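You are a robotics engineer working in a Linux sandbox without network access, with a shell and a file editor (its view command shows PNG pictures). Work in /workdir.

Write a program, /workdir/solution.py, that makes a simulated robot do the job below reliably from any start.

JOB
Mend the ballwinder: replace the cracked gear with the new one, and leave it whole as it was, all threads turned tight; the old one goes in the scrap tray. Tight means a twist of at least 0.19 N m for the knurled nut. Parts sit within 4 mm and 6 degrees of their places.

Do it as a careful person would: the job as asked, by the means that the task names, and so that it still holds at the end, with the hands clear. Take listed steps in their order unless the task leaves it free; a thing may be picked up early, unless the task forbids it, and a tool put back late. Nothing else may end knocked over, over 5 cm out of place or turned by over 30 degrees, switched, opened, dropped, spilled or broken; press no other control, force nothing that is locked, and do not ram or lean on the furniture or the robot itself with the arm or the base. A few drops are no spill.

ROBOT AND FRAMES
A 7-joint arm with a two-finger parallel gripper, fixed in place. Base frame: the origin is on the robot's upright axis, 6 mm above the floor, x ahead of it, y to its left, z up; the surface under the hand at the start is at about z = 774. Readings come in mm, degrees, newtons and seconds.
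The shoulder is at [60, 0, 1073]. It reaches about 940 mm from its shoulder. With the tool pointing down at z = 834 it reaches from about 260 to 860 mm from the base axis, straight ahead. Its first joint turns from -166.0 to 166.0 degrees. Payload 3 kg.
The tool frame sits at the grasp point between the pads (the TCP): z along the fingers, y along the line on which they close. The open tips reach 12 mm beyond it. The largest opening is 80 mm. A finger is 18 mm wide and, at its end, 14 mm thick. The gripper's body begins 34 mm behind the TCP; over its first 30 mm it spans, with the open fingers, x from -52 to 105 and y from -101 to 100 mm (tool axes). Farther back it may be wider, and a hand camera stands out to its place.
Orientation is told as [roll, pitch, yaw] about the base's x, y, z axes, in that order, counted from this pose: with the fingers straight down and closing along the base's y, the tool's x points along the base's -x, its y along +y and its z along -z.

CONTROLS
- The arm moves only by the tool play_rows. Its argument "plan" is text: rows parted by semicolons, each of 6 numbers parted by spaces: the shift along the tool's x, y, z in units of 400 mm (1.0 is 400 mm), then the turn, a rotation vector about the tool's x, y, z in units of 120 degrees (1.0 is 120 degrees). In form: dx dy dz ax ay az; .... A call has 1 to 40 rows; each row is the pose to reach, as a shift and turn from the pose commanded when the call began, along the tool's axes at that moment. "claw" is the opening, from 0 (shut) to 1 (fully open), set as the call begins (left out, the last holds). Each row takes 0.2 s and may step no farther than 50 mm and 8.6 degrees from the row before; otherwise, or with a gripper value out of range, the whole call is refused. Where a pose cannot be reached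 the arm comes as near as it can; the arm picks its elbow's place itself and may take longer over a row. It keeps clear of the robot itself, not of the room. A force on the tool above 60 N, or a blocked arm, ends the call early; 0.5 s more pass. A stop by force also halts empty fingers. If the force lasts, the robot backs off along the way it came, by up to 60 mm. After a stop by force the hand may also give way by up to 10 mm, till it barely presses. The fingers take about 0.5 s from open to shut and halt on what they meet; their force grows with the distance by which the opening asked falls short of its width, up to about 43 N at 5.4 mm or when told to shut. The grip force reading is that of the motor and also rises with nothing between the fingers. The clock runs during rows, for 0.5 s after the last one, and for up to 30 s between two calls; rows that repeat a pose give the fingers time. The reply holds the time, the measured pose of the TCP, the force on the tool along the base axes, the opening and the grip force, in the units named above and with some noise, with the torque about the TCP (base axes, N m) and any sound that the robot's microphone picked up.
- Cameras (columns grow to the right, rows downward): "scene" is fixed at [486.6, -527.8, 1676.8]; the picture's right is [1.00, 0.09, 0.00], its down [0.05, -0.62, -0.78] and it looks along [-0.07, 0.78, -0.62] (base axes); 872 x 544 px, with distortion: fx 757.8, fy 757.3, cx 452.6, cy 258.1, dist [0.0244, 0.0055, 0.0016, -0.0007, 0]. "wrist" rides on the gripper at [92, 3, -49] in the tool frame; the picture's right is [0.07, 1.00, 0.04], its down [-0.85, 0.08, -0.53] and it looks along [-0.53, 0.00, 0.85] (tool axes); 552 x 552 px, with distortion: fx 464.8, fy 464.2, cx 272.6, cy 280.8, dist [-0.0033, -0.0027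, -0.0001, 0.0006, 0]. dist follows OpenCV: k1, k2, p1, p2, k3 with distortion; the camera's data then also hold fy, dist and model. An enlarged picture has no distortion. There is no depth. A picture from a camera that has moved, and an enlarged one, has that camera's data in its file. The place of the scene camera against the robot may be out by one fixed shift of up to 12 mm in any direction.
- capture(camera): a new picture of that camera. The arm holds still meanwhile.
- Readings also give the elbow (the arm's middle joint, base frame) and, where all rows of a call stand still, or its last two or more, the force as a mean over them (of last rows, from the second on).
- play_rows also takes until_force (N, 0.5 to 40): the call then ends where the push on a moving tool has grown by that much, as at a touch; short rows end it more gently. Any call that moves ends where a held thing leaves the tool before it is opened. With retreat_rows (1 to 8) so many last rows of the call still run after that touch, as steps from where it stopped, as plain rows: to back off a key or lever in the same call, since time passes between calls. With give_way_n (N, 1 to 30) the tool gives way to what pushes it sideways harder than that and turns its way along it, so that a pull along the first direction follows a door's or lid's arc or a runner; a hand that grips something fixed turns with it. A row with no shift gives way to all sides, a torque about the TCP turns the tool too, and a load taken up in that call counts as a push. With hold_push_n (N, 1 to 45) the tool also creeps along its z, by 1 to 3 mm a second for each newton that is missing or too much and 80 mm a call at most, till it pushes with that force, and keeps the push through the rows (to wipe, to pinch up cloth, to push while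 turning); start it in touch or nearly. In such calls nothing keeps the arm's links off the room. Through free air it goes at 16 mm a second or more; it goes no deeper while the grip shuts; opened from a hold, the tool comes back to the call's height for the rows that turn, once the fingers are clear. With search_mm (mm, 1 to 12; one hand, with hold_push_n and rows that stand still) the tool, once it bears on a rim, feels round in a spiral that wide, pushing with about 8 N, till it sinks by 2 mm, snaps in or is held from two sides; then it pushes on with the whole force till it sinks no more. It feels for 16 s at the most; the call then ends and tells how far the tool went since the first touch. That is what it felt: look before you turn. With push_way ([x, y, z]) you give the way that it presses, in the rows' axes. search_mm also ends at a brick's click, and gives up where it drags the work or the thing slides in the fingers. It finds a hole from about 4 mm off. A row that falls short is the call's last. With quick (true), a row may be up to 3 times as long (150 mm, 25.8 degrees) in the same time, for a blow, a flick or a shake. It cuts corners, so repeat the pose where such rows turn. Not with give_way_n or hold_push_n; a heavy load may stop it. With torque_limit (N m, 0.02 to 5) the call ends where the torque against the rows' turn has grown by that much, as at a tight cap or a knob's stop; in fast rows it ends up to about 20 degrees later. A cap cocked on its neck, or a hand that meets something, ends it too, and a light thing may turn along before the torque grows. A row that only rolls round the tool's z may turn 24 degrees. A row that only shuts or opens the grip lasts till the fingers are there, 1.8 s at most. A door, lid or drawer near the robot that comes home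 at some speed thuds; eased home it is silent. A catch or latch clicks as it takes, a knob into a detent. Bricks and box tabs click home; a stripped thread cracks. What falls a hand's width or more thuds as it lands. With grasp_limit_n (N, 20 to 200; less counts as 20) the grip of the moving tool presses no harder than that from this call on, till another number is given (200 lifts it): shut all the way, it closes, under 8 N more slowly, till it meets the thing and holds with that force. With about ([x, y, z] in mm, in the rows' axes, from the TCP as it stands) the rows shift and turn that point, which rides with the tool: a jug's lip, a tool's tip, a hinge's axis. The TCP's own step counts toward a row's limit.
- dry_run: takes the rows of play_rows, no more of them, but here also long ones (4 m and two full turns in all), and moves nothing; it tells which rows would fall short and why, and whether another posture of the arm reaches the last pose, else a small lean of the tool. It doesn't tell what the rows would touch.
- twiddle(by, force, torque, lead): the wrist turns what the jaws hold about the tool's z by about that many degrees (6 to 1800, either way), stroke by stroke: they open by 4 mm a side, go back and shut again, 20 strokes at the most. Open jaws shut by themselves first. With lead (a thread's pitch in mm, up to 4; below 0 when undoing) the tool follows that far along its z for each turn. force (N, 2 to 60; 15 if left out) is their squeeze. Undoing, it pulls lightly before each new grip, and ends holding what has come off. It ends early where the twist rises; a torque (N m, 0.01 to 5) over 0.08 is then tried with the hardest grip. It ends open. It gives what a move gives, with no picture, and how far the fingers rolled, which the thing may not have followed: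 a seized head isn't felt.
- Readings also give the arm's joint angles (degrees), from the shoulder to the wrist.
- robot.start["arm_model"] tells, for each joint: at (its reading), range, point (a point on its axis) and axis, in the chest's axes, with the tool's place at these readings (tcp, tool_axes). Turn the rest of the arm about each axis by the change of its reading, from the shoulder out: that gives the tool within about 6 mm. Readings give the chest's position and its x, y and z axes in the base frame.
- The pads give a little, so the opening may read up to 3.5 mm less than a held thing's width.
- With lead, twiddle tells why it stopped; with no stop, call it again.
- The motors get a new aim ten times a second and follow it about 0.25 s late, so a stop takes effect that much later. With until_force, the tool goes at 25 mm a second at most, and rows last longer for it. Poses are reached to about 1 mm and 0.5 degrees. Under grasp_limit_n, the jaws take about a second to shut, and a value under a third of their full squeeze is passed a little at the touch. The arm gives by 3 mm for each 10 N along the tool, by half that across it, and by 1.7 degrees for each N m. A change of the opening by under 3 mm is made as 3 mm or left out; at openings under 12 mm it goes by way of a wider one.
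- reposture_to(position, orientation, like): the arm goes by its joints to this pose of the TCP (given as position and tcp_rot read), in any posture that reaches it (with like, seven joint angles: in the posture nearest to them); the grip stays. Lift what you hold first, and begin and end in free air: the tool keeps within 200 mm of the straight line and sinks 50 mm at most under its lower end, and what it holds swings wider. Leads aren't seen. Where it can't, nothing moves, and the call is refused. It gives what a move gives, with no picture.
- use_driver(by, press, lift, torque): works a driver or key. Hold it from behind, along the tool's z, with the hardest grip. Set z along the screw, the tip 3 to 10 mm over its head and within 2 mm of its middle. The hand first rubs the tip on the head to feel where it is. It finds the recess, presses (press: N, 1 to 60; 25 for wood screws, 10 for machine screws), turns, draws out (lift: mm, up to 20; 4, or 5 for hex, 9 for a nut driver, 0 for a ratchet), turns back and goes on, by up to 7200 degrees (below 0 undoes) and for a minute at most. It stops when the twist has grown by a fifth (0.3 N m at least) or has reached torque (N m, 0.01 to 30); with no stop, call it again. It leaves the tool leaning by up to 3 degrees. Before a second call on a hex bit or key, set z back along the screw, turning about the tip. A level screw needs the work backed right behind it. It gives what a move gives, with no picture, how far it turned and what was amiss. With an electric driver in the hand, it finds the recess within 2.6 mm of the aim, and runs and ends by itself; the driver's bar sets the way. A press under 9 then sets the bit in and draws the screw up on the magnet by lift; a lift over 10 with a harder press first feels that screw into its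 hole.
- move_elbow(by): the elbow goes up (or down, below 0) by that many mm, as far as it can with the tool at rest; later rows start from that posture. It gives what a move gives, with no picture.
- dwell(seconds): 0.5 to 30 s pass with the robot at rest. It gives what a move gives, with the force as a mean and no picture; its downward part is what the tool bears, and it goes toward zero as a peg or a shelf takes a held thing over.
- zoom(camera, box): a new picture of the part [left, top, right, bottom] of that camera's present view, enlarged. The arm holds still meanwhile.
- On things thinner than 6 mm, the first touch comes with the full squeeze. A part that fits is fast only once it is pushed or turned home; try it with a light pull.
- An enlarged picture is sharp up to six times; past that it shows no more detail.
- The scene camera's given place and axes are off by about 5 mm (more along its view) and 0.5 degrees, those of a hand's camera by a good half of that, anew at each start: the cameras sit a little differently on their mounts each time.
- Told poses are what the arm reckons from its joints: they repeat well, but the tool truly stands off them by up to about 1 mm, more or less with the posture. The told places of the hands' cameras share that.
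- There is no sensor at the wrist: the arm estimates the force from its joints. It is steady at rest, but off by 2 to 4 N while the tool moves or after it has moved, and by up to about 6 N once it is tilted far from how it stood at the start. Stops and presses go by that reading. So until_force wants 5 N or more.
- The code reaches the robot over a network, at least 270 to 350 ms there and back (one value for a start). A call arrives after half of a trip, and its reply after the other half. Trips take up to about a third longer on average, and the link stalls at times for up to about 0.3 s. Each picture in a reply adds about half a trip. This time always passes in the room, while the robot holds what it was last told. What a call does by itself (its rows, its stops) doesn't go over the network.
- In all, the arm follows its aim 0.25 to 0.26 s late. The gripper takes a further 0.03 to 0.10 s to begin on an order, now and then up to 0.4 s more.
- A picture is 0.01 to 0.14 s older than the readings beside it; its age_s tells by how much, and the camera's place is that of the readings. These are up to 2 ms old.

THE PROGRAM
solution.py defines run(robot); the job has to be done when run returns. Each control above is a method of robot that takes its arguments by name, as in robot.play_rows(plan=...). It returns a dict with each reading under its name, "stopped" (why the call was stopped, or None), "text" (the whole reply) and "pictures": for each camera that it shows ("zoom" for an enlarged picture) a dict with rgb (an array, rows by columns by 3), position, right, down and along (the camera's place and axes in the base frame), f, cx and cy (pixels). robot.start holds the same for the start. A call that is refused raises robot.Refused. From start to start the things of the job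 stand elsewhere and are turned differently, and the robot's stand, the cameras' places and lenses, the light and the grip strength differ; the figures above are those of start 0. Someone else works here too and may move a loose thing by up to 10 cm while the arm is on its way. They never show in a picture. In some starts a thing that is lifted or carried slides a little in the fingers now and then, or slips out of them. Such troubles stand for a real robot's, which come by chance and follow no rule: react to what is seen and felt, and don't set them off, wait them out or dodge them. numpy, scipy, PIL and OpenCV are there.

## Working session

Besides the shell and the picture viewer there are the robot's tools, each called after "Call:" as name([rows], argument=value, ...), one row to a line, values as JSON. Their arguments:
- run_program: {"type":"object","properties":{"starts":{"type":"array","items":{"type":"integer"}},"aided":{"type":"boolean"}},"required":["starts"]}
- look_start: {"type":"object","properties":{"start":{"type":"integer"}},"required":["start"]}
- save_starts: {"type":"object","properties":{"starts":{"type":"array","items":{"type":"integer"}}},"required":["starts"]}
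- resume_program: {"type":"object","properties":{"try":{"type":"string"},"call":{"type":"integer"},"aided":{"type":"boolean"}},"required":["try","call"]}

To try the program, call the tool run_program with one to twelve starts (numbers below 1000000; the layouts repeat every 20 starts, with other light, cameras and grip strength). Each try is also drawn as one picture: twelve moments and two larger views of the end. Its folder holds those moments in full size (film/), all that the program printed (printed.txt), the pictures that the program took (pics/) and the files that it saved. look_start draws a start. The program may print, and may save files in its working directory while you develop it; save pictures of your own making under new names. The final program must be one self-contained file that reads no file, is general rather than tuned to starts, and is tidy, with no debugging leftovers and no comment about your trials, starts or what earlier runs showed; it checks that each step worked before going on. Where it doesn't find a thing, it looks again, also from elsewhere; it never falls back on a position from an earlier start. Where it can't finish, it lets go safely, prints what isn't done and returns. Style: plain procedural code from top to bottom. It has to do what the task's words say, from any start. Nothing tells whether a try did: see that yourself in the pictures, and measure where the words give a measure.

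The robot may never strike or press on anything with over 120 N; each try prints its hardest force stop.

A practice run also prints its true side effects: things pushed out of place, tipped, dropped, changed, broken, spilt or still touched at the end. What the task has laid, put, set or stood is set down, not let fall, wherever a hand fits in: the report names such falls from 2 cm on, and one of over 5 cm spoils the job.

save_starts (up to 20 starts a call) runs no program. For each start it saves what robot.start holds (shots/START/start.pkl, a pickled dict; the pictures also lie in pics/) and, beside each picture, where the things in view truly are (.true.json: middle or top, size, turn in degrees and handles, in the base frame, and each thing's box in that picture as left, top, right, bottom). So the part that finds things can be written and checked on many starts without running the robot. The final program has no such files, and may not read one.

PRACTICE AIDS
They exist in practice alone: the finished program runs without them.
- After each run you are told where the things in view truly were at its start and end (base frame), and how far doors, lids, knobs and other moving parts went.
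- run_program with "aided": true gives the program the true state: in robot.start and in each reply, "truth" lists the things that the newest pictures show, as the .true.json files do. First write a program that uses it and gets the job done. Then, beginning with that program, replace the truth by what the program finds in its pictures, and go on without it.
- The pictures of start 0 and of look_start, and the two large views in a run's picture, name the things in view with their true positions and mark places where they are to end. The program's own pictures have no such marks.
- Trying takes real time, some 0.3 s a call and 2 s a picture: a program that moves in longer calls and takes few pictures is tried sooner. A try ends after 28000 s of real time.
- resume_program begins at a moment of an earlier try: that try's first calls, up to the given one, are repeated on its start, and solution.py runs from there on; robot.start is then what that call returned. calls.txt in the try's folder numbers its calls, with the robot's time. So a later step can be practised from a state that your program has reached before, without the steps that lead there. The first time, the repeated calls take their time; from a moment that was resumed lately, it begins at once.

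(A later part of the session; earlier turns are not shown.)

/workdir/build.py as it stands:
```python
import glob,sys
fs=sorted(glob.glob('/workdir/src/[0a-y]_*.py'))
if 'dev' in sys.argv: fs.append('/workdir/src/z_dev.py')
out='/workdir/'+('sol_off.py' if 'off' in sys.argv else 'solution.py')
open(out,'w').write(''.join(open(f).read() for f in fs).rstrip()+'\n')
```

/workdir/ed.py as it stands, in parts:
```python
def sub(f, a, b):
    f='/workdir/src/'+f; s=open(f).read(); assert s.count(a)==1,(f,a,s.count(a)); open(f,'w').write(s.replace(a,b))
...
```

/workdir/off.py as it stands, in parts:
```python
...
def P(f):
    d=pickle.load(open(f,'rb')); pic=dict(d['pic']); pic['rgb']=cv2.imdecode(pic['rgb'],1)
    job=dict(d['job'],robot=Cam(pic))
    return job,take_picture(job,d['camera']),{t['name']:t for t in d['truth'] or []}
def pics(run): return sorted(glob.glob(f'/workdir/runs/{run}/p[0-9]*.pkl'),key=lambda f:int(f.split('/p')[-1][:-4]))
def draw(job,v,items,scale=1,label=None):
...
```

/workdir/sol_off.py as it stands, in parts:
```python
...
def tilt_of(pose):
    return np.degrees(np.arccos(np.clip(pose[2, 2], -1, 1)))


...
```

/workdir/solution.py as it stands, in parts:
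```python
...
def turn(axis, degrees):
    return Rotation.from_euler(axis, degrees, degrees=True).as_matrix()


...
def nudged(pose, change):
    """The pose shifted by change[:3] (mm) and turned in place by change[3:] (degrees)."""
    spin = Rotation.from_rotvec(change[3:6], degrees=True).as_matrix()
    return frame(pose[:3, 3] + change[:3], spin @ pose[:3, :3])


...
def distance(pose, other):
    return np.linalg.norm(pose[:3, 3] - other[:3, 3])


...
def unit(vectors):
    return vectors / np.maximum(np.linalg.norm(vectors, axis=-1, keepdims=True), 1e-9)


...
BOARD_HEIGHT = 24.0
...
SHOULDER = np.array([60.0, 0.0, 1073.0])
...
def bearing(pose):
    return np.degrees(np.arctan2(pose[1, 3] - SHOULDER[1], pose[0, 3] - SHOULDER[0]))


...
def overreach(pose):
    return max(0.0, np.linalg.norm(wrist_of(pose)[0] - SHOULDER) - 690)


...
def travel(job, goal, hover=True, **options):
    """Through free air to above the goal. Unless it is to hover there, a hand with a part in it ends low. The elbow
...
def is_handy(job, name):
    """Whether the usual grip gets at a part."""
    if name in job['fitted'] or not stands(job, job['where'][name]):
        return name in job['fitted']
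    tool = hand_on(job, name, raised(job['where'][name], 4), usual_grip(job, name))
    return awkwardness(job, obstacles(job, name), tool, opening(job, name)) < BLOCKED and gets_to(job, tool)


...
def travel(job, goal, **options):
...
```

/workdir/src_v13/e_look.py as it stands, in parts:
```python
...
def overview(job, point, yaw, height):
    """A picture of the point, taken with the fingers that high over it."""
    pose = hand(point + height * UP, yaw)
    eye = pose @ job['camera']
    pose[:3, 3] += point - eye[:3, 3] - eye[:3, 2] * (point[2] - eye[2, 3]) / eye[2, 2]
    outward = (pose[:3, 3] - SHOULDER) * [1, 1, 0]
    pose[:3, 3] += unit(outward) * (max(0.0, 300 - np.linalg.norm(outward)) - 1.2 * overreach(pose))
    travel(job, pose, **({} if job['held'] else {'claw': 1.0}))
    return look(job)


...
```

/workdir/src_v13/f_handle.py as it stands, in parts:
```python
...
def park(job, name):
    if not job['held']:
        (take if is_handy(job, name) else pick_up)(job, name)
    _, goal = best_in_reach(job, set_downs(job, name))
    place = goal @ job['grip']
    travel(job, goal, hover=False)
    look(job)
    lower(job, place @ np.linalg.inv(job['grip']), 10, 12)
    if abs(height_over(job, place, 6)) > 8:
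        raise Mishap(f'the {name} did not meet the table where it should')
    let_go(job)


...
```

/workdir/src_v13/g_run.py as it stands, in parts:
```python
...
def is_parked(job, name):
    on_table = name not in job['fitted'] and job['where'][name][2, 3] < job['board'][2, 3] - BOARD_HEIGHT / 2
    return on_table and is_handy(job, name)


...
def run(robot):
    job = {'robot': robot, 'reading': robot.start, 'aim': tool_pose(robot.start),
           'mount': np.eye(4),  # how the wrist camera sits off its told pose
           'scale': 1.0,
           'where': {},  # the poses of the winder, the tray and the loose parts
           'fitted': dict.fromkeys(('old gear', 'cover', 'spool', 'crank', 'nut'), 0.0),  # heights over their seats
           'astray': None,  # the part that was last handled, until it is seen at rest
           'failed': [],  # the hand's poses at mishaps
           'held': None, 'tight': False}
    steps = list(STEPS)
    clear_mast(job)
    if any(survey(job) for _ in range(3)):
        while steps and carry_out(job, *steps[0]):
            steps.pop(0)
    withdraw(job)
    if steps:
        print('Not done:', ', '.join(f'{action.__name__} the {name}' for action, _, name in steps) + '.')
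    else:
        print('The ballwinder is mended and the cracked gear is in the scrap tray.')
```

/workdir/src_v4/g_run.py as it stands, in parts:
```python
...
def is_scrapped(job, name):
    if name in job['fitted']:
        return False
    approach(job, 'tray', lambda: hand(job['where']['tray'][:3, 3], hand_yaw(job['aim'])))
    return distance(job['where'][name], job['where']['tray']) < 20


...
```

```bash
cd /workdir && python3 - <<'E'
from ed import *
sub('e_look.py','''    """A picture of the point, taken with the fingers that high over it."""''','''    """A picture of the point, taken with the fingers that high over it. Near the shoulder, the hand has to lean."""''')
sub('e_look.py','''    outward = (pose[:3, 3] - SHOULDER) * [1, 1, 0]
    pose[:3, 3] += unit(outward) * (max(0.0, 300 - np.linalg.norm(outward)) - 1.2 * overreach(pose))
''','''    outward, across, _ = turn('z', bearing(pose)).T
    cramp = max(0.0, 300 - outward @ (pose[:3, 3] - SHOULDER))
    pose = nudged(pose, np.r_[outward * (cramp - 1.2 * overreach(pose)), across * min(20, 35 * cramp / height)])
''')
sub('g_run.py','''    on_table = name not in job['fitted'] and job['where'][name][2, 3] < job['board'][2, 3] - BOARD_HEIGHT / 2
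    return on_table and is_handy(job, name)
''','''    if name in job['fitted']:
        return False
    on_table = job['where'][name][2, 3] < job['board'][2, 3] - BOARD_HEIGHT / 2
    return (on_table or distance(job['where'][name], job['berth']) < 20) and is_handy(job, name)
''')
sub('g_run.py',"""           'astray': None,""","""           'berth': np.eye(4),  # the free place that was last chosen for a part
           'astray': None,""")
sub('f_handle.py',"""    place = goal @ job['grip']
    travel(job, goal, hover=False)""","""    place = job['berth'] = goal @ job['grip']
    travel(job, goal, hover=False)""")
E
python3 build.py dev && awk 'length>120' solution.py | grep -v '_D\|_log\|_wrap\|print\|known'
```

```text
                off = apply(np.linalg.inv(tool), t[0]['centre']) - apply(sized(job, job['grip']), (v.min(0) + v.max(0)) / 2)
_NAMES = {'spool': 'winding spool', 'nut': 'knurled nut', 'crank': 'crank', 'cover': 'gear cover', 'old gear': 'cracked gear', 'new gear': 'new gear'}
          'board', (job['board'][:2, 3] - B['centre'][:2]).round(), round(wrap(yaw_of(job['board']) - B['yaw']), 1), job['board size'].round(), B['size'])
    return 'tilt', round(tilt_of(pose)), t['tilt'], 'err', (apply(sized(job, pose), (v.min(0) + v.max(0)) / 2) - t['centre']).round(1)
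```

Call:
run_program(starts=[461,481,485,490], aided=true)

```text
start 461: the program ran to its end; ended at 910 s after 404 calls; force stops 0; side effects: none; picture: runs/069_start461/film.png
truly, at the start (base frame, mm): ballwinder base middle [491.0, 290.0, 852.0], turned -34.0 degrees; large gear middle [439.0, 325.0, 853.0], turned -34.0 degrees; new gear middle [577.0, 78.0, 821.0], turned 115.0 degrees; gear cover middle [481.0, 297.0, 857.0], turned -34.0 degrees; winding spool middle [522.0, 269.0, 894.0], turned -34.0 degrees; crank middle [420.0, 339.0, 890.0], turned 146.0 degrees; knurled nut middle [439.0, 325.0, 890.0], turned -34.0 degrees; scrap top [375.0, 484.0, 814.0], turned 130.0 degrees; small orange t-shirt middle [84.0, 498.0, 818.0], its own corners (two of the hem, then the upper outer ends) [[137.0, 438.0, 788.0], [86.0, 490.0, 788.0], [132.0, 597.0, 787.0], [58.0, 407.0, 787.0]], the middle of its top edge [51.0, 578.0, 791.0], 20% lying open; scrap tray middle [375.0, 484.0, 820.0], turned 130.0 degrees; button blank middle [1.0, 655.0, 790.0], turned -49.0 degrees; coat button middle [135.0, 715.0, 793.0], turned -40.0 degrees; iron heat dial middle [395.0, 660.0, 865.0], turned to 0.0 degrees (shut 0.0, open 270.0); coat button middle [161.0, 735.0, 793.0], turned -64.0 degrees; button dish middle [137.0, 738.0, 800.0], turned -142.0 degrees; coat button middle [114.0, 741.0, 793.0], turned -49.0 degrees
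truly, at the end (base frame, mm): ballwinder base middle [490.0, 291.0, 852.0], turned -34.0 degrees; large gear middle [438.0, 325.0, 853.0], turned -33.0 degrees; gear cover middle [480.0, 297.0, 857.0], turned -33.0 degrees; winding spool middle [522.0, 270.0, 894.0], turned -30.0 degrees; crank middle [419.0, 337.0, 890.0], turned 147.0 degrees; knurled nut middle [438.0, 325.0, 890.0], turned 25.0 degrees; cracked gear middle [376.0, 485.0, 825.0], turned -46.0 degrees; scrap top [376.0, 486.0, 814.0], turned 130.0 degrees; purple project board middle [505.0, 254.0, 798.0], turned -50.0 degrees; scrap tray middle [376.0, 486.0, 820.0], turned 130.0 degrees; ballwinder leaflet middle [683.0, 518.0, 919.0], turned -52.0 degrees; starch bottle trigger middle [834.0, 328.0, 966.0], turned to -0.0 degrees (shut 0.0, open 20.0); iron middle [383.0, 651.0, 862.0], turned 38.0 degrees
truly, parts that move: iron heat dial turns from 0 (shut) to 270 (open) degrees: 0 at the start, 0 to 0 on the way, 0 at the end; starch bottle trigger turns from 0 (shut) to 20 (open) degrees: -0 at the start, -0 to -0 on the way, -0 at the end; bobbin winder start key slides from 0 (shut) to 2 (open) mm: -0 at the start, -0 to -0 on the way, -0 at the end
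rep 18 [58, 1, -28] ; rep 31 [0, 4, -2] ; scale 1.035 true 1.039 err [-0.5  0.2 -0.3] yaw -0.1 mount [ 1.1  0.8  1.3  0.1 -0.   0. ] board [-1. -0.] -0.5 [618. 228.] [616.0, 226.0, 24.0]
rep 116 [61, -29, 9] ; rep 117 [67, -28, 1] ; The nut is tightened with about 0.39 N m.
The ballwinder is mended and the cracked gear is in the scrap tray.

start 481: the program ran to its end; ended at 1007 s after 441 calls; force stops 0; side effects: none; picture: runs/069_start481/film.png
truly, at the start (base frame, mm): ballwinder base middle [491.0, 290.0, 852.0], turned -34.0 degrees; large gear middle [439.0, 325.0, 853.0], turned -34.0 degrees; new gear middle [577.0, 78.0, 821.0], turned 115.0 degrees; gear cover middle [481.0, 297.0, 857.0], turned -34.0 degrees; winding spool middle [522.0, 269.0, 894.0], turned -34.0 degrees; crank middle [420.0, 339.0, 890.0], turned 146.0 degrees; knurled nut middle [439.0, 325.0, 890.0], turned -34.0 degrees; scrap top [375.0, 484.0, 814.0], turned 130.0 degrees; scrap tray middle [375.0, 484.0, 820.0], turned 130.0 degrees; purple project board middle [505.0, 253.0, 798.0], turned -49.0 degrees; iron heat dial middle [395.0, 660.0, 865.0], turned to 0.0 degrees (shut 0.0, open 270.0); iron middle [383.0, 651.0, 862.0], turned 38.0 degrees; ballwinder leaflet middle [683.0, 518.0, 919.0], turned -52.0 degrees; small orange t-shirt middle [84.0, 498.0, 818.0], its own corners (two of the hem, then the upper outer ends) [[137.0, 438.0, 788.0], [86.0, 490.0, 788.0], [132.0, 597.0, 787.0], [58.0, 407.0, 787.0]], the middle of its top edge [51.0, 578.0, 791.0], 20% lying open
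truly, at the end (base frame, mm): ballwinder base middle [490.0, 290.0, 852.0], turned -33.0 degrees; large gear middle [438.0, 324.0, 853.0], turned -30.0 degrees; gear cover middle [480.0, 297.0, 857.0], turned -33.0 degrees; winding spool middle [522.0, 270.0, 894.0], turned -33.0 degrees; crank middle [418.0, 335.0, 890.0], turned 150.0 degrees; knurled nut middle [438.0, 324.0, 890.0], turned -83.0 degrees; cracked gear middle [376.0, 485.0, 825.0], turned 4.0 degrees; scrap top [376.0, 486.0, 814.0], turned 130.0 degrees; purple project board middle [505.0, 253.0, 798.0], turned -50.0 degrees; scrap tray middle [376.0, 486.0, 820.0], turned 130.0 degrees; ballwinder leaflet middle [683.0, 518.0, 919.0], turned -52.0 degrees; starch bottle trigger middle [834.0, 328.0, 966.0], turned to -0.0 degrees (shut 0.0, open 20.0); iron middle [383.0, 651.0, 862.0], turned 38.0 degrees
truly, parts that move: iron heat dial turns from 0 (shut) to 270 (open) degrees: 0 at the start, 0 to 0 on the way, 0 at the end; starch bottle trigger turns from 0 (shut) to 20 (open) degrees: -0 at the start, -0 to -0 on the way, -0 at the end
scale 1.034 true 1.039 err [0.1 0.1 0.3] yaw -0.0 mount [ 2.9 -0.7  1.1 -0.   0.1 -0.1] board [-0. -1.] -0.6 [619. 229.] [616.0, 226.0, 24.0]
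rep 118 [18, -2, 23] ; call 193 Trouble: the cover slipped out of the fingers.
The nut is tightened with about 0.45 N m.
The ballwinder is mended and the cracked gear is in the scrap tray.

start 485: the program ran to its end; ended at 972 s after 437 calls; force stops 0; side effects: none; picture: runs/069_start485/film.png
truly, at the start (base frame, mm): ballwinder base middle [552.0, 344.0, 835.0], turned -35.0 degrees; large gear middle [504.0, 378.0, 836.0], turned -35.0 degrees; new gear middle [648.0, 149.0, 805.0], turned -153.0 degrees; gear cover middle [542.0, 351.0, 840.0], turned -35.0 degrees; winding spool middle [581.0, 324.0, 875.0], turned -35.0 degrees; crank middle [485.0, 391.0, 871.0], turned 145.0 degrees; knurled nut middle [504.0, 378.0, 871.0], turned -35.0 degrees; scrap top [447.0, 515.0, 799.0], turned 12.0 degrees; scrap tray middle [447.0, 515.0, 805.0], turned 12.0 degrees; small orange t-shirt middle [118.0, 555.0, 803.0], its own corners (two of the hem, then the upper outer ends) [[177.0, 503.0, 773.0], [120.0, 547.0, 773.0], [152.0, 659.0, 773.0], [103.0, 462.0, 773.0]], the middle of its top edge [74.0, 630.0, 777.0], 20% lying open; iron heat dial middle [405.0, 756.0, 851.0], turned to 0.0 degrees (shut 0.0, open 270.0); iron middle [394.0, 745.0, 847.0], turned 45.0 degrees
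truly, at the end (base frame, mm): ballwinder base middle [552.0, 345.0, 835.0], turned -35.0 degrees; large gear middle [503.0, 379.0, 836.0], turned -36.0 degrees; gear cover middle [542.0, 352.0, 840.0], turned -35.0 degrees; winding spool middle [581.0, 325.0, 875.0], turned -36.0 degrees; crank middle [486.0, 391.0, 871.0], turned 144.0 degrees; knurled nut middle [503.0, 379.0, 871.0], turned 9.0 degrees; cracked gear middle [448.0, 518.0, 809.0], turned 13.0 degrees; purple project board middle [582.0, 326.0, 783.0], turned -46.0 degrees; scrap tray middle [448.0, 517.0, 805.0], turned 12.0 degrees; ballwinder leaflet middle [709.0, 652.0, 904.0], turned -45.0 degrees; starch bottle trigger middle [898.0, 477.0, 952.0], turned to -0.0 degrees (shut 0.0, open 20.0); iron heat dial middle [405.0, 756.0, 851.0], turned to 0.0 degrees (shut 0.0, open 270.0)
truly, parts that move: iron heat dial turns from 0 (shut) to 270 (open) degrees: 0 at the start, 0 to 0 on the way, 0 at the end; starch bottle trigger turns from 0 (shut) to 20 (open) degrees: -0 at the start, -0 to -0 on the way, -0 at the end; bobbin winder start key slides from 0 (shut) to 2 (open) mm: -0 at the start, -0 to -0 on the way, -0 at the end
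scale 0.984 true 0.983 err [ 0.8  0.  -0. ] yaw -0.2 mount [ 1.5 -1.2 -4.6  0.  -0.3  0.1] board [ 1. -0.] -0.0 [588. 228.] [585.0, 225.0, 23.0]
The nut is tightened with about 0.39 N m.
The ballwinder is mended and the cracked gear is in the scrap tray.

start 490: the program ran to its end; ended at 777 s after 336 calls; force stops 0; side effects: none; picture: runs/069_start490/film.png
truly, at the start (base frame, mm): ballwinder base middle [580.0, 473.0, 853.0], turned -23.0 degrees; large gear middle [523.0, 498.0, 855.0], turned -23.0 degrees; new gear middle [671.0, 281.0, 823.0], turned -86.0 degrees; gear cover middle [569.0, 478.0, 859.0], turned -23.0 degrees; winding spool middle [614.0, 458.0, 896.0], turned -23.0 degrees; crank middle [501.0, 507.0, 891.0], turned 157.0 degrees; knurled nut middle [523.0, 498.0, 892.0], turned -23.0 degrees; scrap top [477.0, 629.0, 816.0], turned -1.0 degrees; small orange t-shirt middle [148.0, 651.0, 820.0], its own corners (two of the hem, then the upper outer ends) [[208.0, 599.0, 790.0], [150.0, 643.0, 790.0], [182.0, 756.0, 790.0], [133.0, 558.0, 790.0]], the middle of its top edge [104.0, 726.0, 794.0], 20% lying open; scrap tray middle [477.0, 629.0, 822.0], turned -1.0 degrees; button blank middle [44.0, 796.0, 792.0], turned -42.0 degrees
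truly, at the end (base frame, mm): ballwinder base middle [580.0, 473.0, 853.0], turned -23.0 degrees; large gear middle [523.0, 497.0, 855.0], turned -21.0 degrees; gear cover middle [569.0, 478.0, 859.0], turned -23.0 degrees; winding spool middle [615.0, 459.0, 896.0], turned -23.0 degrees; crank middle [502.0, 505.0, 891.0], turned 158.0 degrees; knurled nut middle [523.0, 498.0, 892.0], turned 69.0 degrees; cracked gear middle [478.0, 631.0, 827.0], turned 0.0 degrees; scrap top [478.0, 631.0, 816.0], turned -1.0 degrees; purple project board middle [610.0, 447.0, 800.0], turned -42.0 degrees; scrap tray middle [478.0, 631.0, 822.0], turned -1.0 degrees; ballwinder leaflet middle [739.0, 750.0, 921.0], turned -44.0 degrees; iron middle [424.0, 842.0, 864.0], turned 46.0 degrees
truly, parts that move: iron heat dial turns from 0 (shut) to 270 (open) degrees: 0 at the start, 0 to 0 on the way, 0 at the end; starch bottle trigger turns from 0 (shut) to 20 (open) degrees: -0 at the start, -0 to -0 on the way, -0 at the end; bobbin winder start key slides from 0 (shut) to 2 (open) mm: -0 at the start, -0 to -0 on the way, -0 at the end; bobbin winder spindle turns from 0 (shut) to 360 (open) degrees: -0 at the start, -0 to -0 on the way, -0 at the end
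scale 1.032 true 1.033 err [-0.1 -0.4 -0.4] yaw -0.2 mount [-0.6  1.6  1.4  0.2 -0.2  0. ] board [ 1. -1.] 0.4 [588. 225.] [586.0, 220.0, 23.0]
The nut is tightened with about 0.54 N m.
The ballwinder is mended and the cracked gear is in the scrap tray.
```

```bash
cd /workdir && python3 - <<'E'
from off import *
ims=[]
fs=pics('069_start461')
for f in fs[8:10]:
    job,v,T=P(f); print(f, tilt_of(job['aim']))
    ims.append(draw(job,v,[]))
job,v,T=P(fs[12])
pts,bare=job['ground']
g=cv2.cvtColor(np.uint8(bare.T[::-1]*255),cv2.COLOR_GRAY2BGR); g=cv2.resize(g,(1104,int(1104*g.shape[0]/g.shape[1])),interpolation=0)
cv2.imwrite('v/a.png',cv2.resize(np.vstack([np.hstack(ims),g]),None,fx=.6,fy=.6))
E
grep -n -i "out of reach\|short" runs/069_*/log.txt | grep -v "feel " | cut -c1-200 | head
```

```text
/workdir/runs/069_start461/p022.pkl 170.54207947880792
/workdir/runs/069_start461/p024.pkl 179.9575736038584
```

View /workdir/v/a.png

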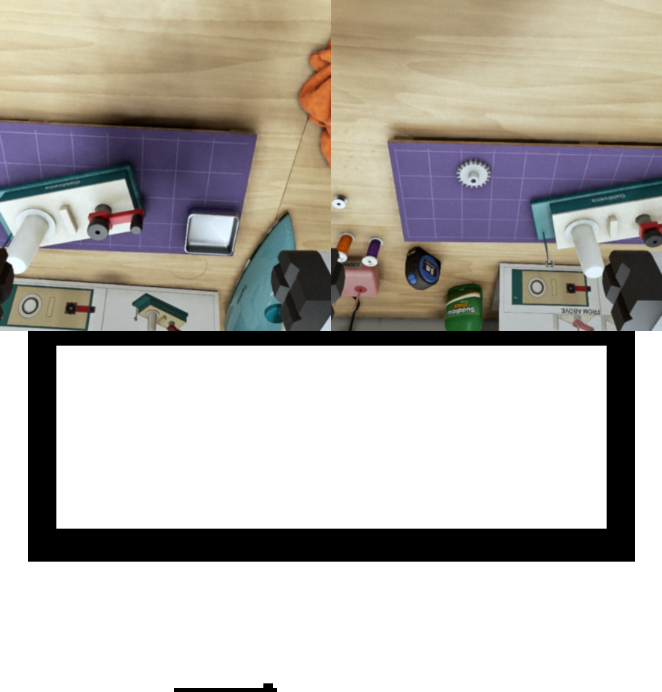

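```bash
cd /workdir && rm -rf src_v13 && cp -r src src_v13 && python3 build.py && awk 'length>120' solution.py; wc -l solution.py; grep -n "open(\|pickle\|truth" solution.py; python3 -m pyflakes solution.py 2>&1 | head; md5sum solution.py
```

```text
1509 solution.py
python3.13: No module named pyflakes
680fca7ad11e9fe3140b5722411273ea  solution.py
```

Call:
run_program(starts=[502,503,504,506,507,508,509,511])

```text
start 502: the program ran to its end; ended at 1047 s after 428 calls; force stops 0; side effects: none; picture: runs/070_start502/film.png
truly, at the start (base frame, mm): ballwinder base middle [240.0, 539.0, 850.0], turned 6.0 degrees; large gear middle [182.0, 532.0, 851.0], turned 6.0 degrees; new gear middle [407.0, 535.0, 821.0], turned 133.0 degrees; gear cover middle [229.0, 537.0, 855.0], turned 6.0 degrees; winding spool middle [276.0, 543.0, 890.0], turned 6.0 degrees; crank middle [160.0, 530.0, 886.0], turned -174.0 degrees; knurled nut middle [182.0, 532.0, 886.0], turned 6.0 degrees; scrap top [-4.0, 636.0, 815.0], turned 168.0 degrees; small orange t-shirt middle [-221.0, 398.0, 818.0], its own corners (two of the hem, then the upper outer ends) [[-143.0, 407.0, 787.0], [-214.0, 394.0, 787.0], [-277.0, 493.0, 787.0], [-162.0, 325.0, 787.0]], the middle of its top edge [-306.0, 415.0, 791.0], 20% lying open; scrap tray middle [-4.0, 636.0, 821.0], turned 168.0 degrees; iron heat dial middle [-180.0, 746.0, 865.0], turned to 0.0 degrees (shut 0.0, open 270.0); iron middle [-179.0, 731.0, 862.0], turned 94.0 degrees; purple project board middle [226.0, 588.0, 798.0], turned 3.0 degrees
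truly, at the end (base frame, mm): ballwinder base middle [239.0, 540.0, 850.0], turned 6.0 degrees; large gear middle [181.0, 534.0, 851.0], turned 9.0 degrees; gear cover middle [227.0, 539.0, 855.0], turned 7.0 degrees; winding spool middle [274.0, 545.0, 890.0], turned 8.0 degrees; crank middle [159.0, 531.0, 886.0], turned -172.0 degrees; knurled nut middle [180.0, 534.0, 886.0], turned -60.0 degrees; cracked gear middle [-3.0, 639.0, 825.0], turned -14.0 degrees; scrap top [-4.0, 638.0, 815.0], turned 168.0 degrees; purple project board middle [226.0, 589.0, 798.0], turned 3.0 degrees; scrap tray middle [-4.0, 638.0, 821.0], turned 168.0 degrees; ballwinder leaflet middle [100.0, 904.0, 919.0], turned 4.0 degrees
truly, parts that move: iron heat dial turns from 0 (shut) to 270 (open) degrees: 0 at the start, 0 to 0 on the way, 0 at the end; starch bottle trigger turns from 0 (shut) to 20 (open) degrees: -0 at the start, -0 to -0 on the way, -0 at the end; bobbin winder start key slides from 0 (shut) to 2 (open) mm: -0 at the start, -0 to -0 on the way, -0 at the end
The nut is tightened with about 0.39 N m.
The ballwinder is mended and the cracked gear is in the scrap tray.

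start 503: the program ran to its end; ended at 878 s after 384 calls; force stops 0; side effects: none; picture: runs/070_start503/film.png
truly, at the start (base frame, mm): ballwinder base middle [215.0, 607.0, 834.0], turned -15.0 degrees; large gear middle [158.0, 622.0, 835.0], turned -15.0 degrees; new gear middle [440.0, 521.0, 804.0], turned 150.0 degrees; gear cover middle [204.0, 610.0, 839.0], turned -15.0 degrees; winding spool middle [250.0, 597.0, 874.0], turned -15.0 degrees; crank middle [137.0, 628.0, 869.0], turned 165.0 degrees; knurled nut middle [159.0, 622.0, 870.0], turned -15.0 degrees; scrap top [17.0, 624.0, 798.0], turned 3.0 degrees; purple project board middle [258.0, 580.0, 782.0], turned 3.0 degrees; spare bobbin middle [617.0, 571.0, 776.0], turned -13.0 degrees; scrap tray middle [17.0, 624.0, 803.0], turned 3.0 degrees; thread spool middle [597.0, 670.0, 795.0], turned 2.0 degrees
truly, at the end (base frame, mm): ballwinder base middle [214.0, 608.0, 834.0], turned -15.0 degrees; large gear middle [158.0, 623.0, 835.0], turned -13.0 degrees; gear cover middle [203.0, 611.0, 839.0], turned -15.0 degrees; winding spool middle [249.0, 599.0, 874.0], turned -15.0 degrees; crank middle [136.0, 627.0, 869.0], turned 167.0 degrees; knurled nut middle [157.0, 623.0, 870.0], turned -25.0 degrees; cracked gear middle [18.0, 627.0, 808.0], turned 3.0 degrees; scrap top [17.0, 626.0, 798.0], turned 3.0 degrees; purple project board middle [257.0, 582.0, 782.0], turned 2.0 degrees; scrap tray middle [17.0, 626.0, 803.0], turned 3.0 degrees; ballwinder leaflet middle [129.0, 893.0, 903.0], turned 0.0 degrees; starch bottle trigger middle [394.0, 892.0, 951.0], turned to -0.0 degrees (shut 0.0, open 20.0); iron heat dial middle [-162.0, 756.0,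 850.0], turned to 0.0 degrees (shut 0.0, open 270.0); tape measure middle [459.0, 792.0, 804.0], turned -87.0 degrees; iron middle [-162.0, 741.0, 846.0], turned 90.0 degrees; starch bottle middle [415.0, 914.0, 883.0], turned 46.0 degrees
truly, parts that move: starch bottle trigger turns from 0 (shut) to 20 (open) degrees: -0 at the start, -0 to -0 on the way, -0 at the end; iron heat dial turns from 0 (shut) to 270 (open) degrees: 0 at the start, 0 to 0 on the way, 0 at the end; bobbin winder start key slides from 0 (shut) to 2 (open) mm: -0 at the start, -0 to -0 on the way, -0 at the end
The nut is tightened with about 0.39 N m.
The ballwinder is mended and the cracked gear is in the scrap tray.

start 504: the program ran to its end; ended at 1056 s after 451 calls; force stops 0; side effects: none; picture: runs/070_start504/film.png
truly, at the start (base frame, mm): ballwinder base middle [285.0, 643.0, 839.0], turned -20.0 degrees; large gear middle [227.0, 664.0, 841.0], turned -20.0 degrees; new gear middle [472.0, 595.0, 809.0], turned -175.0 degrees; gear cover middle [273.0, 647.0, 845.0], turned -20.0 degrees; winding spool middle [320.0, 630.0, 881.0], turned -20.0 degrees; crank middle [205.0, 672.0, 877.0], turned 160.0 degrees; knurled nut middle [227.0, 664.0, 877.0], turned -20.0 degrees; scrap top [79.0, 709.0, 802.0], turned 144.0 degrees; scrap tray middle [79.0, 709.0, 808.0], turned 144.0 degrees; purple project board middle [320.0, 648.0, 786.0], turned -4.0 degrees
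truly, at the end (base frame, mm): ballwinder base middle [283.0, 643.0, 839.0], turned -20.0 degrees; large gear middle [226.0, 664.0, 841.0], turned -21.0 degrees; gear cover middle [272.0, 646.0, 845.0], turned -20.0 degrees; winding spool middle [319.0, 630.0, 881.0], turned -19.0 degrees; crank middle [204.0, 672.0, 877.0], turned 159.0 degrees; knurled nut middle [225.0, 664.0, 877.0], turned 107.0 degrees; cracked gear middle [79.0, 712.0, 813.0], turned 54.0 degrees; scrap top [79.0, 710.0, 802.0], turned 144.0 degrees; purple project board middle [320.0, 648.0, 786.0], turned -4.0 degrees; scrap tray middle [79.0, 710.0, 808.0], turned 144.0 degrees; ballwinder leaflet middle [244.0, 981.0, 907.0], turned -7.0 degrees; iron heat dial middle [-61.0, 877.0, 853.0], turned to 0.0 degrees (shut 0.0, open 270.0); iron middle [-62.0, 862.0, 850.0], turned 83.0 degrees
truly, parts that move: iron heat dial turns from 0 (shut) to 270 (open) degrees: 0 at the start, 0 to 0 on the way, 0 at the end; starch bottle trigger turns from 0 (shut) to 20 (open) degrees: -0 at the start, -0 to -0 on the way, -0 at the end
Trouble: the fingers did not close on the nut.
The nut is tightened with about 0.28 N m.
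The ballwinder is mended and the cracked gear is in the scrap tray.

start 506: the program ran to its end; ended at 953 s after 423 calls; force stops 0; side effects: none; picture: runs/070_start506/film.png
truly, at the start (base frame, mm): ballwinder base middle [592.0, -48.0, 840.0], turned -104.0 degrees; large gear middle [606.0, 9.0, 841.0], turned -104.0 degrees; new gear middle [568.0, -241.0, 811.0], turned -89.0 degrees; gear cover middle [595.0, -36.0, 845.0], turned -104.0 degrees; winding spool middle [584.0, -82.0, 880.0], turned -104.0 degrees; crank middle [611.0, 31.0, 876.0], turned 76.0 degrees; knurled nut middle [606.0, 9.0, 876.0], turned -104.0 degrees; scrap top [675.0, 155.0, 804.0], turned -89.0 degrees
truly, at the end (base frame, mm): ballwinder base middle [592.0, -45.0, 840.0], turned -103.0 degrees; large gear middle [606.0, 13.0, 841.0], turned -101.0 degrees; gear cover middle [596.0, -33.0, 845.0], turned -103.0 degrees; winding spool middle [585.0, -80.0, 880.0], turned -102.0 degrees; crank middle [609.0, 34.0, 876.0], turned 79.0 degrees; knurled nut middle [605.0, 13.0, 876.0], turned -54.0 degrees; cracked gear middle [676.0, 155.0, 814.0], turned -89.0 degrees; scrap top [676.0, 155.0, 804.0], turned -89.0 degrees; purple project board middle [624.0, -81.0, 789.0], turned -89.0 degrees; scrap tray middle [676.0, 155.0, 810.0], turned -89.0 degrees; ballwinder leaflet middle [915.0, 45.0, 910.0], turned -86.0 degrees; iron heat dial middle [753.0, 323.0, 856.0], turned to 0.0 degrees (shut 0.0, open 270.0); iron middle [738.0, 322.0, 853.0], turned 4.0 degrees
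truly, parts that move: iron heat dial turns from 0 (shut) to 270 (open) degrees: 0 at the start, 0 to 0 on the way, 0 at the end; starch bottle trigger turns from 0 (shut) to 20 (open) degrees: -0 at the start, -0 to -0 on the way, -0 at the end; bobbin winder start key slides from 0 (shut) to 2 (open) mm: -0 at the start, -0 to -0 on the way, -0 at the end
The nut is tightened with about 0.31 N m.
The ballwinder is mended and the cracked gear is in the scrap tray.

start 507: the program ran to its end; ended at 1017 s after 454 calls; force stops 0; side effects: none; picture: runs/070_start507/film.png
truly, at the start (base frame, mm): ballwinder base middle [523.0, 500.0, 849.0], turned -37.0 degrees; large gear middle [475.0, 536.0, 851.0], turned -37.0 degrees; new gear middle [665.0, 313.0, 819.0], turned 74.0 degrees; gear cover middle [514.0, 507.0, 854.0], turned -37.0 degrees; winding spool middle [552.0, 478.0, 890.0], turned -37.0 degrees; crank middle [457.0, 550.0, 886.0], turned 143.0 degrees; knurled nut middle [475.0, 536.0, 886.0], turned -37.0 degrees; scrap top [415.0, 670.0, 812.0], turned -146.0 degrees
truly, at the end (base frame, mm): ballwinder base middle [524.0, 500.0, 849.0], turned -37.0 degrees; large gear middle [476.0, 536.0, 851.0], turned -37.0 degrees; gear cover middle [516.0, 507.0, 854.0], turned -37.0 degrees; winding spool middle [554.0, 478.0, 890.0], turned -36.0 degrees; crank middle [459.0, 549.0, 886.0], turned 142.0 degrees; knurled nut middle [476.0, 536.0, 886.0], turned 40.0 degrees; cracked gear middle [419.0, 672.0, 823.0], turned 40.0 degrees; scrap top [418.0, 672.0, 812.0], turned -147.0 degrees; purple project board middle [566.0, 472.0, 796.0], turned -42.0 degrees; scrap tray middle [418.0, 672.0, 818.0],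 turned -147.0 degrees; ballwinder leaflet middle [688.0, 779.0, 917.0], turned -40.0 degrees; iron heat dial middle [376.0, 860.0, 863.0], turned to 0.0 degrees (shut 0.0, open 270.0); iron middle [367.0, 848.0, 860.0], turned 50.0 degrees
truly, parts that move: iron heat dial turns from 0 (shut) to 270 (open) degrees: 0 at the start, 0 to 0 on the way, 0 at the end; starch bottle trigger turns from 0 (shut) to 20 (open) degrees: -0 at the start, -0 to -0 on the way, -0 at the end; bobbin winder start key slides from 0 (shut) to 2 (open) mm: -0 at the start, -0 to -0 on the way, -0 at the end
The nut is tightened with about 0.39 N m.
The ballwinder is mended and the cracked gear is in the scrap tray.

start 508: the program ran to its end; ended at 1043 s after 465 calls; force stops 0; side effects: none; picture: runs/070_start508/film.png
truly, at the start (base frame, mm): ballwinder base middle [226.0, 609.0, 845.0], turned -21.0 degrees; large gear middle [169.0, 630.0, 847.0], turned -21.0 degrees; new gear middle [453.0, 527.0, 815.0], turned 16.0 degrees; gear cover middle [214.0, 613.0, 851.0], turned -21.0 degrees; winding spool middle [260.0, 596.0, 886.0], turned -21.0 degrees; crank middle [148.0, 638.0, 882.0], turned 159.0 degrees; knurled nut middle [169.0, 630.0, 882.0], turned -20.0 degrees; scrap top [60.0, 691.0, 808.0], turned -122.0 degrees; small orange t-shirt middle [-204.0, 501.0, 812.0], its own corners (two of the hem, then the upper outer ends) [[-125.0, 498.0, 782.0], [-198.0, 497.0, 782.0], [-244.0, 604.0, 782.0], [-157.0, 419.0, 782.0]], the middle of its top edge [-285.0, 532.0, 786.0], 20% lying open; scrap tray middle [60.0, 691.0, 814.0], turned -122.0 degrees
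truly, at the end (base frame, mm): ballwinder base middle [225.0, 610.0, 845.0], turned -21.0 degrees; large gear middle [168.0, 631.0, 847.0], turned -18.0 degrees; gear cover middle [214.0, 614.0, 851.0], turned -21.0 degrees; winding spool middle [259.0, 597.0, 886.0], turned -21.0 degrees; crank middle [147.0, 637.0, 882.0], turned 162.0 degrees; knurled nut middle [168.0, 631.0, 882.0], turned -175.0 degrees; cracked gear middle [58.0, 693.0, 819.0], turned -14.0 degrees; scrap top [60.0, 692.0, 808.0], turned -123.0 degrees; scrap tray middle [60.0, 692.0, 814.0], turned -123.0 degrees; purple project board middle [289.0, 633.0, 792.0], turned -8.0 degrees; ballwinder leaflet middle [193.0, 950.0, 913.0], turned -5.0 degrees; iron heat dial middle [-109.0, 838.0, 860.0], turned to 0.0 degrees (shut 0.0, open 270.0); starch bottle trigger middle [427.0, 958.0, 961.0], turned to -0.0 degrees (shut 0.0, open 20.0); iron middle [-110.0, 823.0, 856.0], turned 85.0 degrees; tape measure middle [497.0, 795.0, 812.0], turned -23.0 degrees
truly, parts that move: iron heat dial turns from 0 (shut) to 270 (open) degrees: 0 at the start, 0 to 0 on the way, 0 at the end; starch bottle trigger turns from 0 (shut) to 20 (open) degrees: -0 at the start, -0 to -0 on the way, -0 at the end; bobbin winder start key slides from 0 (shut) to 2 (open) mm: -0 at the start, -0 to -0 on the way, -0 at the end
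The nut is tightened with about 0.26 N m.
The ballwinder is mended and the cracked gear is in the scrap tray.

start 509: the program ran to its end; ended at 1077 s after 463 calls; force stops 0; side effects: none; picture: runs/070_start509/film.png
truly, at the start (base frame, mm): ballwinder base middle [581.0, 301.0, 837.0], turned -70.0 degrees; large gear middle [560.0, 359.0, 839.0], turned -70.0 degrees; new gear middle [653.0, 113.0, 806.0], turned -36.0 degrees; gear cover middle [577.0, 312.0, 843.0], turned -70.0 degrees; winding spool middle [594.0, 266.0, 879.0], turned -70.0 degrees; crank middle [552.0, 380.0, 875.0], turned 110.0 degrees; knurled nut middle [560.0, 359.0, 875.0], turned -70.0 degrees; scrap top [460.0, 495.0, 800.0], turned -121.0 degrees; purple project board middle [586.0, 286.0, 784.0], turned -48.0 degrees
truly, at the end (base frame, mm): ballwinder base middle [581.0, 304.0, 837.0], turned -70.0 degrees; large gear middle [561.0, 362.0, 839.0], turned -67.0 degrees; gear cover middle [578.0, 316.0, 843.0], turned -70.0 degrees; winding spool middle [595.0, 270.0, 879.0], turned -71.0 degrees; crank middle [551.0, 383.0, 875.0], turned 113.0 degrees; knurled nut middle [561.0, 362.0, 875.0], turned 128.0 degrees; cracked gear middle [463.0, 499.0, 811.0], turned -30.0 degrees; scrap top [462.0, 498.0, 800.0], turned -121.0 degrees; purple project board middle [587.0, 289.0, 784.0], turned -48.0 degrees; scrap tray middle [462.0, 498.0, 806.0], turned -121.0 degrees; ballwinder leaflet middle [750.0, 569.0, 904.0], turned -45.0 degrees; iron heat dial middle [447.0, 676.0, 851.0], turned to 0.0 degrees (shut 0.0, open 270.0); starch bottle trigger middle [945.0, 406.0, 952.0], turned to -0.0 degrees (shut 0.0, open 20.0); iron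 middle [436.0, 665.0, 847.0], turned 45.0 degrees
truly, parts that move: iron heat dial turns from 0 (shut) to 270 (open) degrees: 0 at the start, 0 to 0 on the way, 0 at the end; starch bottle trigger turns from 0 (shut) to 20 (open) degrees: -0 at the start, -0 to -0 on the way, -0 at the end; bobbin winder start key slides from 0 (shut) to 2 (open) mm: -0 at the start, -0 to -0 on the way, -0 at the end
The nut is tightened with about 0.35 N m.
The ballwinder is mended and the cracked gear is in the scrap tray.

start 511: the program ran to its end; ended at 814 s after 360 calls; force stops 0; side effects: none; picture: runs/070_start511/film.png
truly, at the start (base frame, mm): ballwinder base middle [577.0, -146.0, 845.0], turned -67.0 degrees; large gear middle [553.0, -89.0, 847.0], turned -67.0 degrees; new gear middle [497.0, -358.0, 815.0], turned 24.0 degrees; gear cover middle [572.0, -134.0, 851.0], turned -67.0 degrees; winding spool middle [592.0, -179.0, 887.0], turned -67.0 degrees; crank middle [543.0, -68.0, 882.0], turned 113.0 degrees; knurled nut middle [553.0, -89.0, 883.0], turned -67.0 degrees; scrap top [627.0, 61.0, 808.0], turned -99.0 degrees; purple project board middle [575.0, -184.0, 792.0], turned -89.0 degrees; scrap tray middle [627.0, 61.0, 814.0], turned -99.0 degrees
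truly, at the end (base frame, mm): ballwinder base middle [577.0, -143.0, 845.0], turned -67.0 degrees; large gear middle [553.0, -87.0, 847.0], turned -63.0 degrees; gear cover middle [572.0, -132.0, 851.0], turned -67.0 degrees; winding spool middle [592.0, -177.0, 887.0], turned -67.0 degrees; crank middle [542.0, -67.0, 882.0], turned 116.0 degrees; knurled nut middle [553.0, -87.0, 883.0], turned -96.0 degrees; cracked gear middle [628.0, 61.0, 819.0], turned -8.0 degrees; scrap top [627.0, 61.0, 808.0], turned -99.0 degrees; purple project board middle [576.0, -184.0, 792.0], turned -89.0 degrees; scrap tray middle [627.0, 61.0, 814.0], turned -99.0 degrees; ballwinder leaflet middle [883.0, -104.0, 913.0], turned -91.0 degrees; iron heat dial middle [747.0, 188.0, 860.0], turned to 0.0 degrees (shut 0.0, open 270.0); iron middle [732.0, 188.0, 856.0], turned -1.0 degrees
truly, parts that move: iron heat dial turns from 0 (shut) to 270 (open) degrees: 0 at the start, 0 to 0 on the way, 0 at the end; starch bottle trigger turns from 0 (shut) to 20 (open) degrees: -0 at the start, -0 to -0 on the way, -0 at the end
The nut is tightened with about 0.41 N m.
The ballwinder is mended and the cracked gear is in the scrap tray.
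```

```bash
cd /workdir && cat gearpics.py; python3 gearpics.py $(ls runs | grep ^070_)
```

```text
# for each run: the last picture that shows the open case (much teal), and the last picture of all
import sys,glob,cv2,numpy as np
rows=[]
for run in sys.argv[1:]:
    F=sorted(glob.glob(f'runs/{run}/pics/*_wrist.png')); best=None
    for f in F:
        im=cv2.imread(f); h=cv2.cvtColor(cv2.blur(im,(5,5)),cv2.COLOR_BGR2HSV)
        teal=(h[...,0]>70)&(h[...,0]<105)&(h[...,1]>50)
        if teal[150:350,176:376].mean()>0.17 and teal.mean()>0.1: best=f
    im=cv2.resize(cv2.imread(best)[40:460,66:486],(300,300),interpolation=cv2.INTER_AREA); cv2.putText(im,run[4:]+' '+best[-13:-10],(4,16),0,0.55,(0,255,255),1); rows.append(im)
while len(rows)%4: rows.append(rows[0]*0)
cv2.imwrite('v/a.png',np.vstack([np.hstack(rows[i:i+4]) for i in range(0,len(rows),4)]))
```

View /workdir/v/a.png

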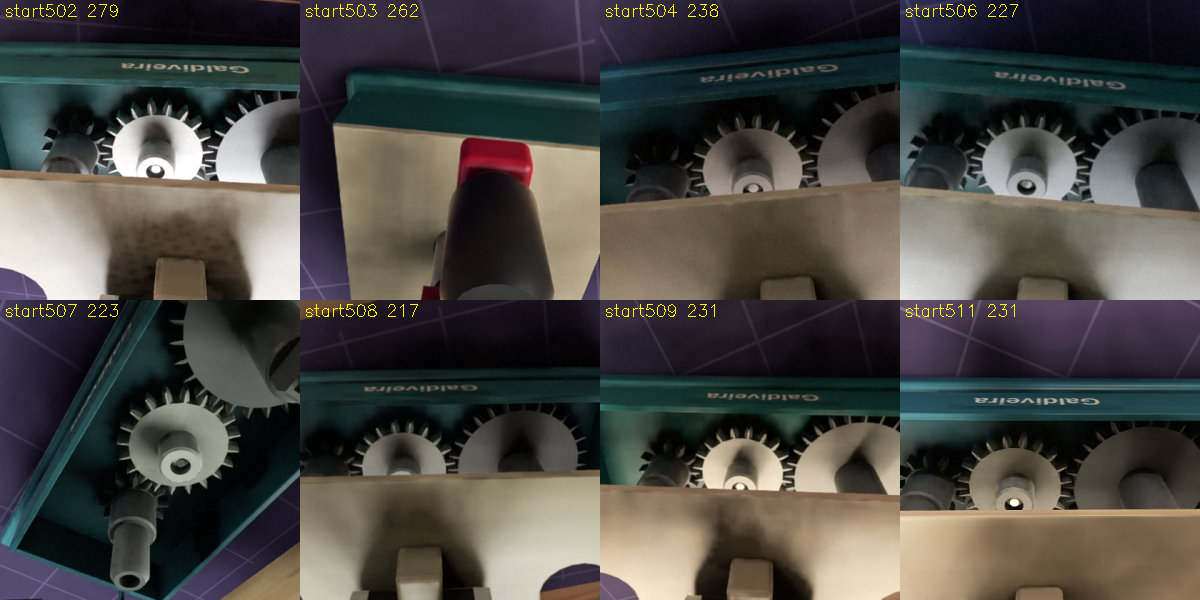

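```bash
cd /workdir && ls runs/070_start503/pics | grep wrist.png | tr '\n' ' ' | sed 's/_wrist.png//g'; echo; ls runs/070_start504/pics | grep wrist.png | tr '\n' ' '| sed 's/_wrist.png//g'; echo; cat pm.py; head -3 runs/070_start504/calls.txt
```

```text
000 002 005 008 010 013 015 018 024 026 029 031 034 036 040 043 045 048 051 060 068 073 128 136 141 149 156 160 168 175 178 185 193 195 198 205 213 216 223 231 234 241 249 253 259 262 272 274 282 288 300 415 419 427 
000 002 005 008 010 013 015 018 024 026 029 031 034 036 040 043 045 048 051 060 068 073 132 140 144 152 160 162 164 167 169 173 176 184 191 194 201 209 211 214 221 228 231 238 246 250 256 265 268 274 284 287 296 298 300 302 304 307 310 316 328 356 361 365 401 405 409 423 427 431 457 461 465 488 496 
# pm.py cols size run n,n,n : montage of plain pics
import sys,glob,cv2,numpy as np
cols,size,run=int(sys.argv[1]),int(sys.argv[2]),glob.glob('/workdir/runs/'+sys.argv[3])[0]
ims=[]
for n in sys.argv[4].split(','):
    im=cv2.resize(cv2.imread(glob.glob(f'{run}/pics/{int(n):03d}_*.png')[-1]),(size,size),interpolation=cv2.INTER_AREA)
    cv2.putText(im,n,(4,16),0,0.55,(0,255,255),1); ims.append(im)
while len(ims)%cols: ims.append(ims[0]*0)
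cv2.imwrite('/workdir/v/a.png',np.vstack([np.hstack(ims[i:i+cols]) for i in range(0,len(ims),cols)]))
1 0.2 s dry_run
2 0.6 s capture
3 1.2 s capture
```

```bash
cd /workdir && python3 pm.py 4 280 070_start503 205,213,216,223 && cp v/a.png v/b.png && python3 pm.py 4 280 070_start504 274,284,287,296,298,304,307,310 && python3 -c "
import cv2,numpy as np
cv2.imwrite('v/a.png',np.vstack([cv2.imread('v/b.png'),cv2.imread('v/a.png')]))"
```

```text
(no output)
```

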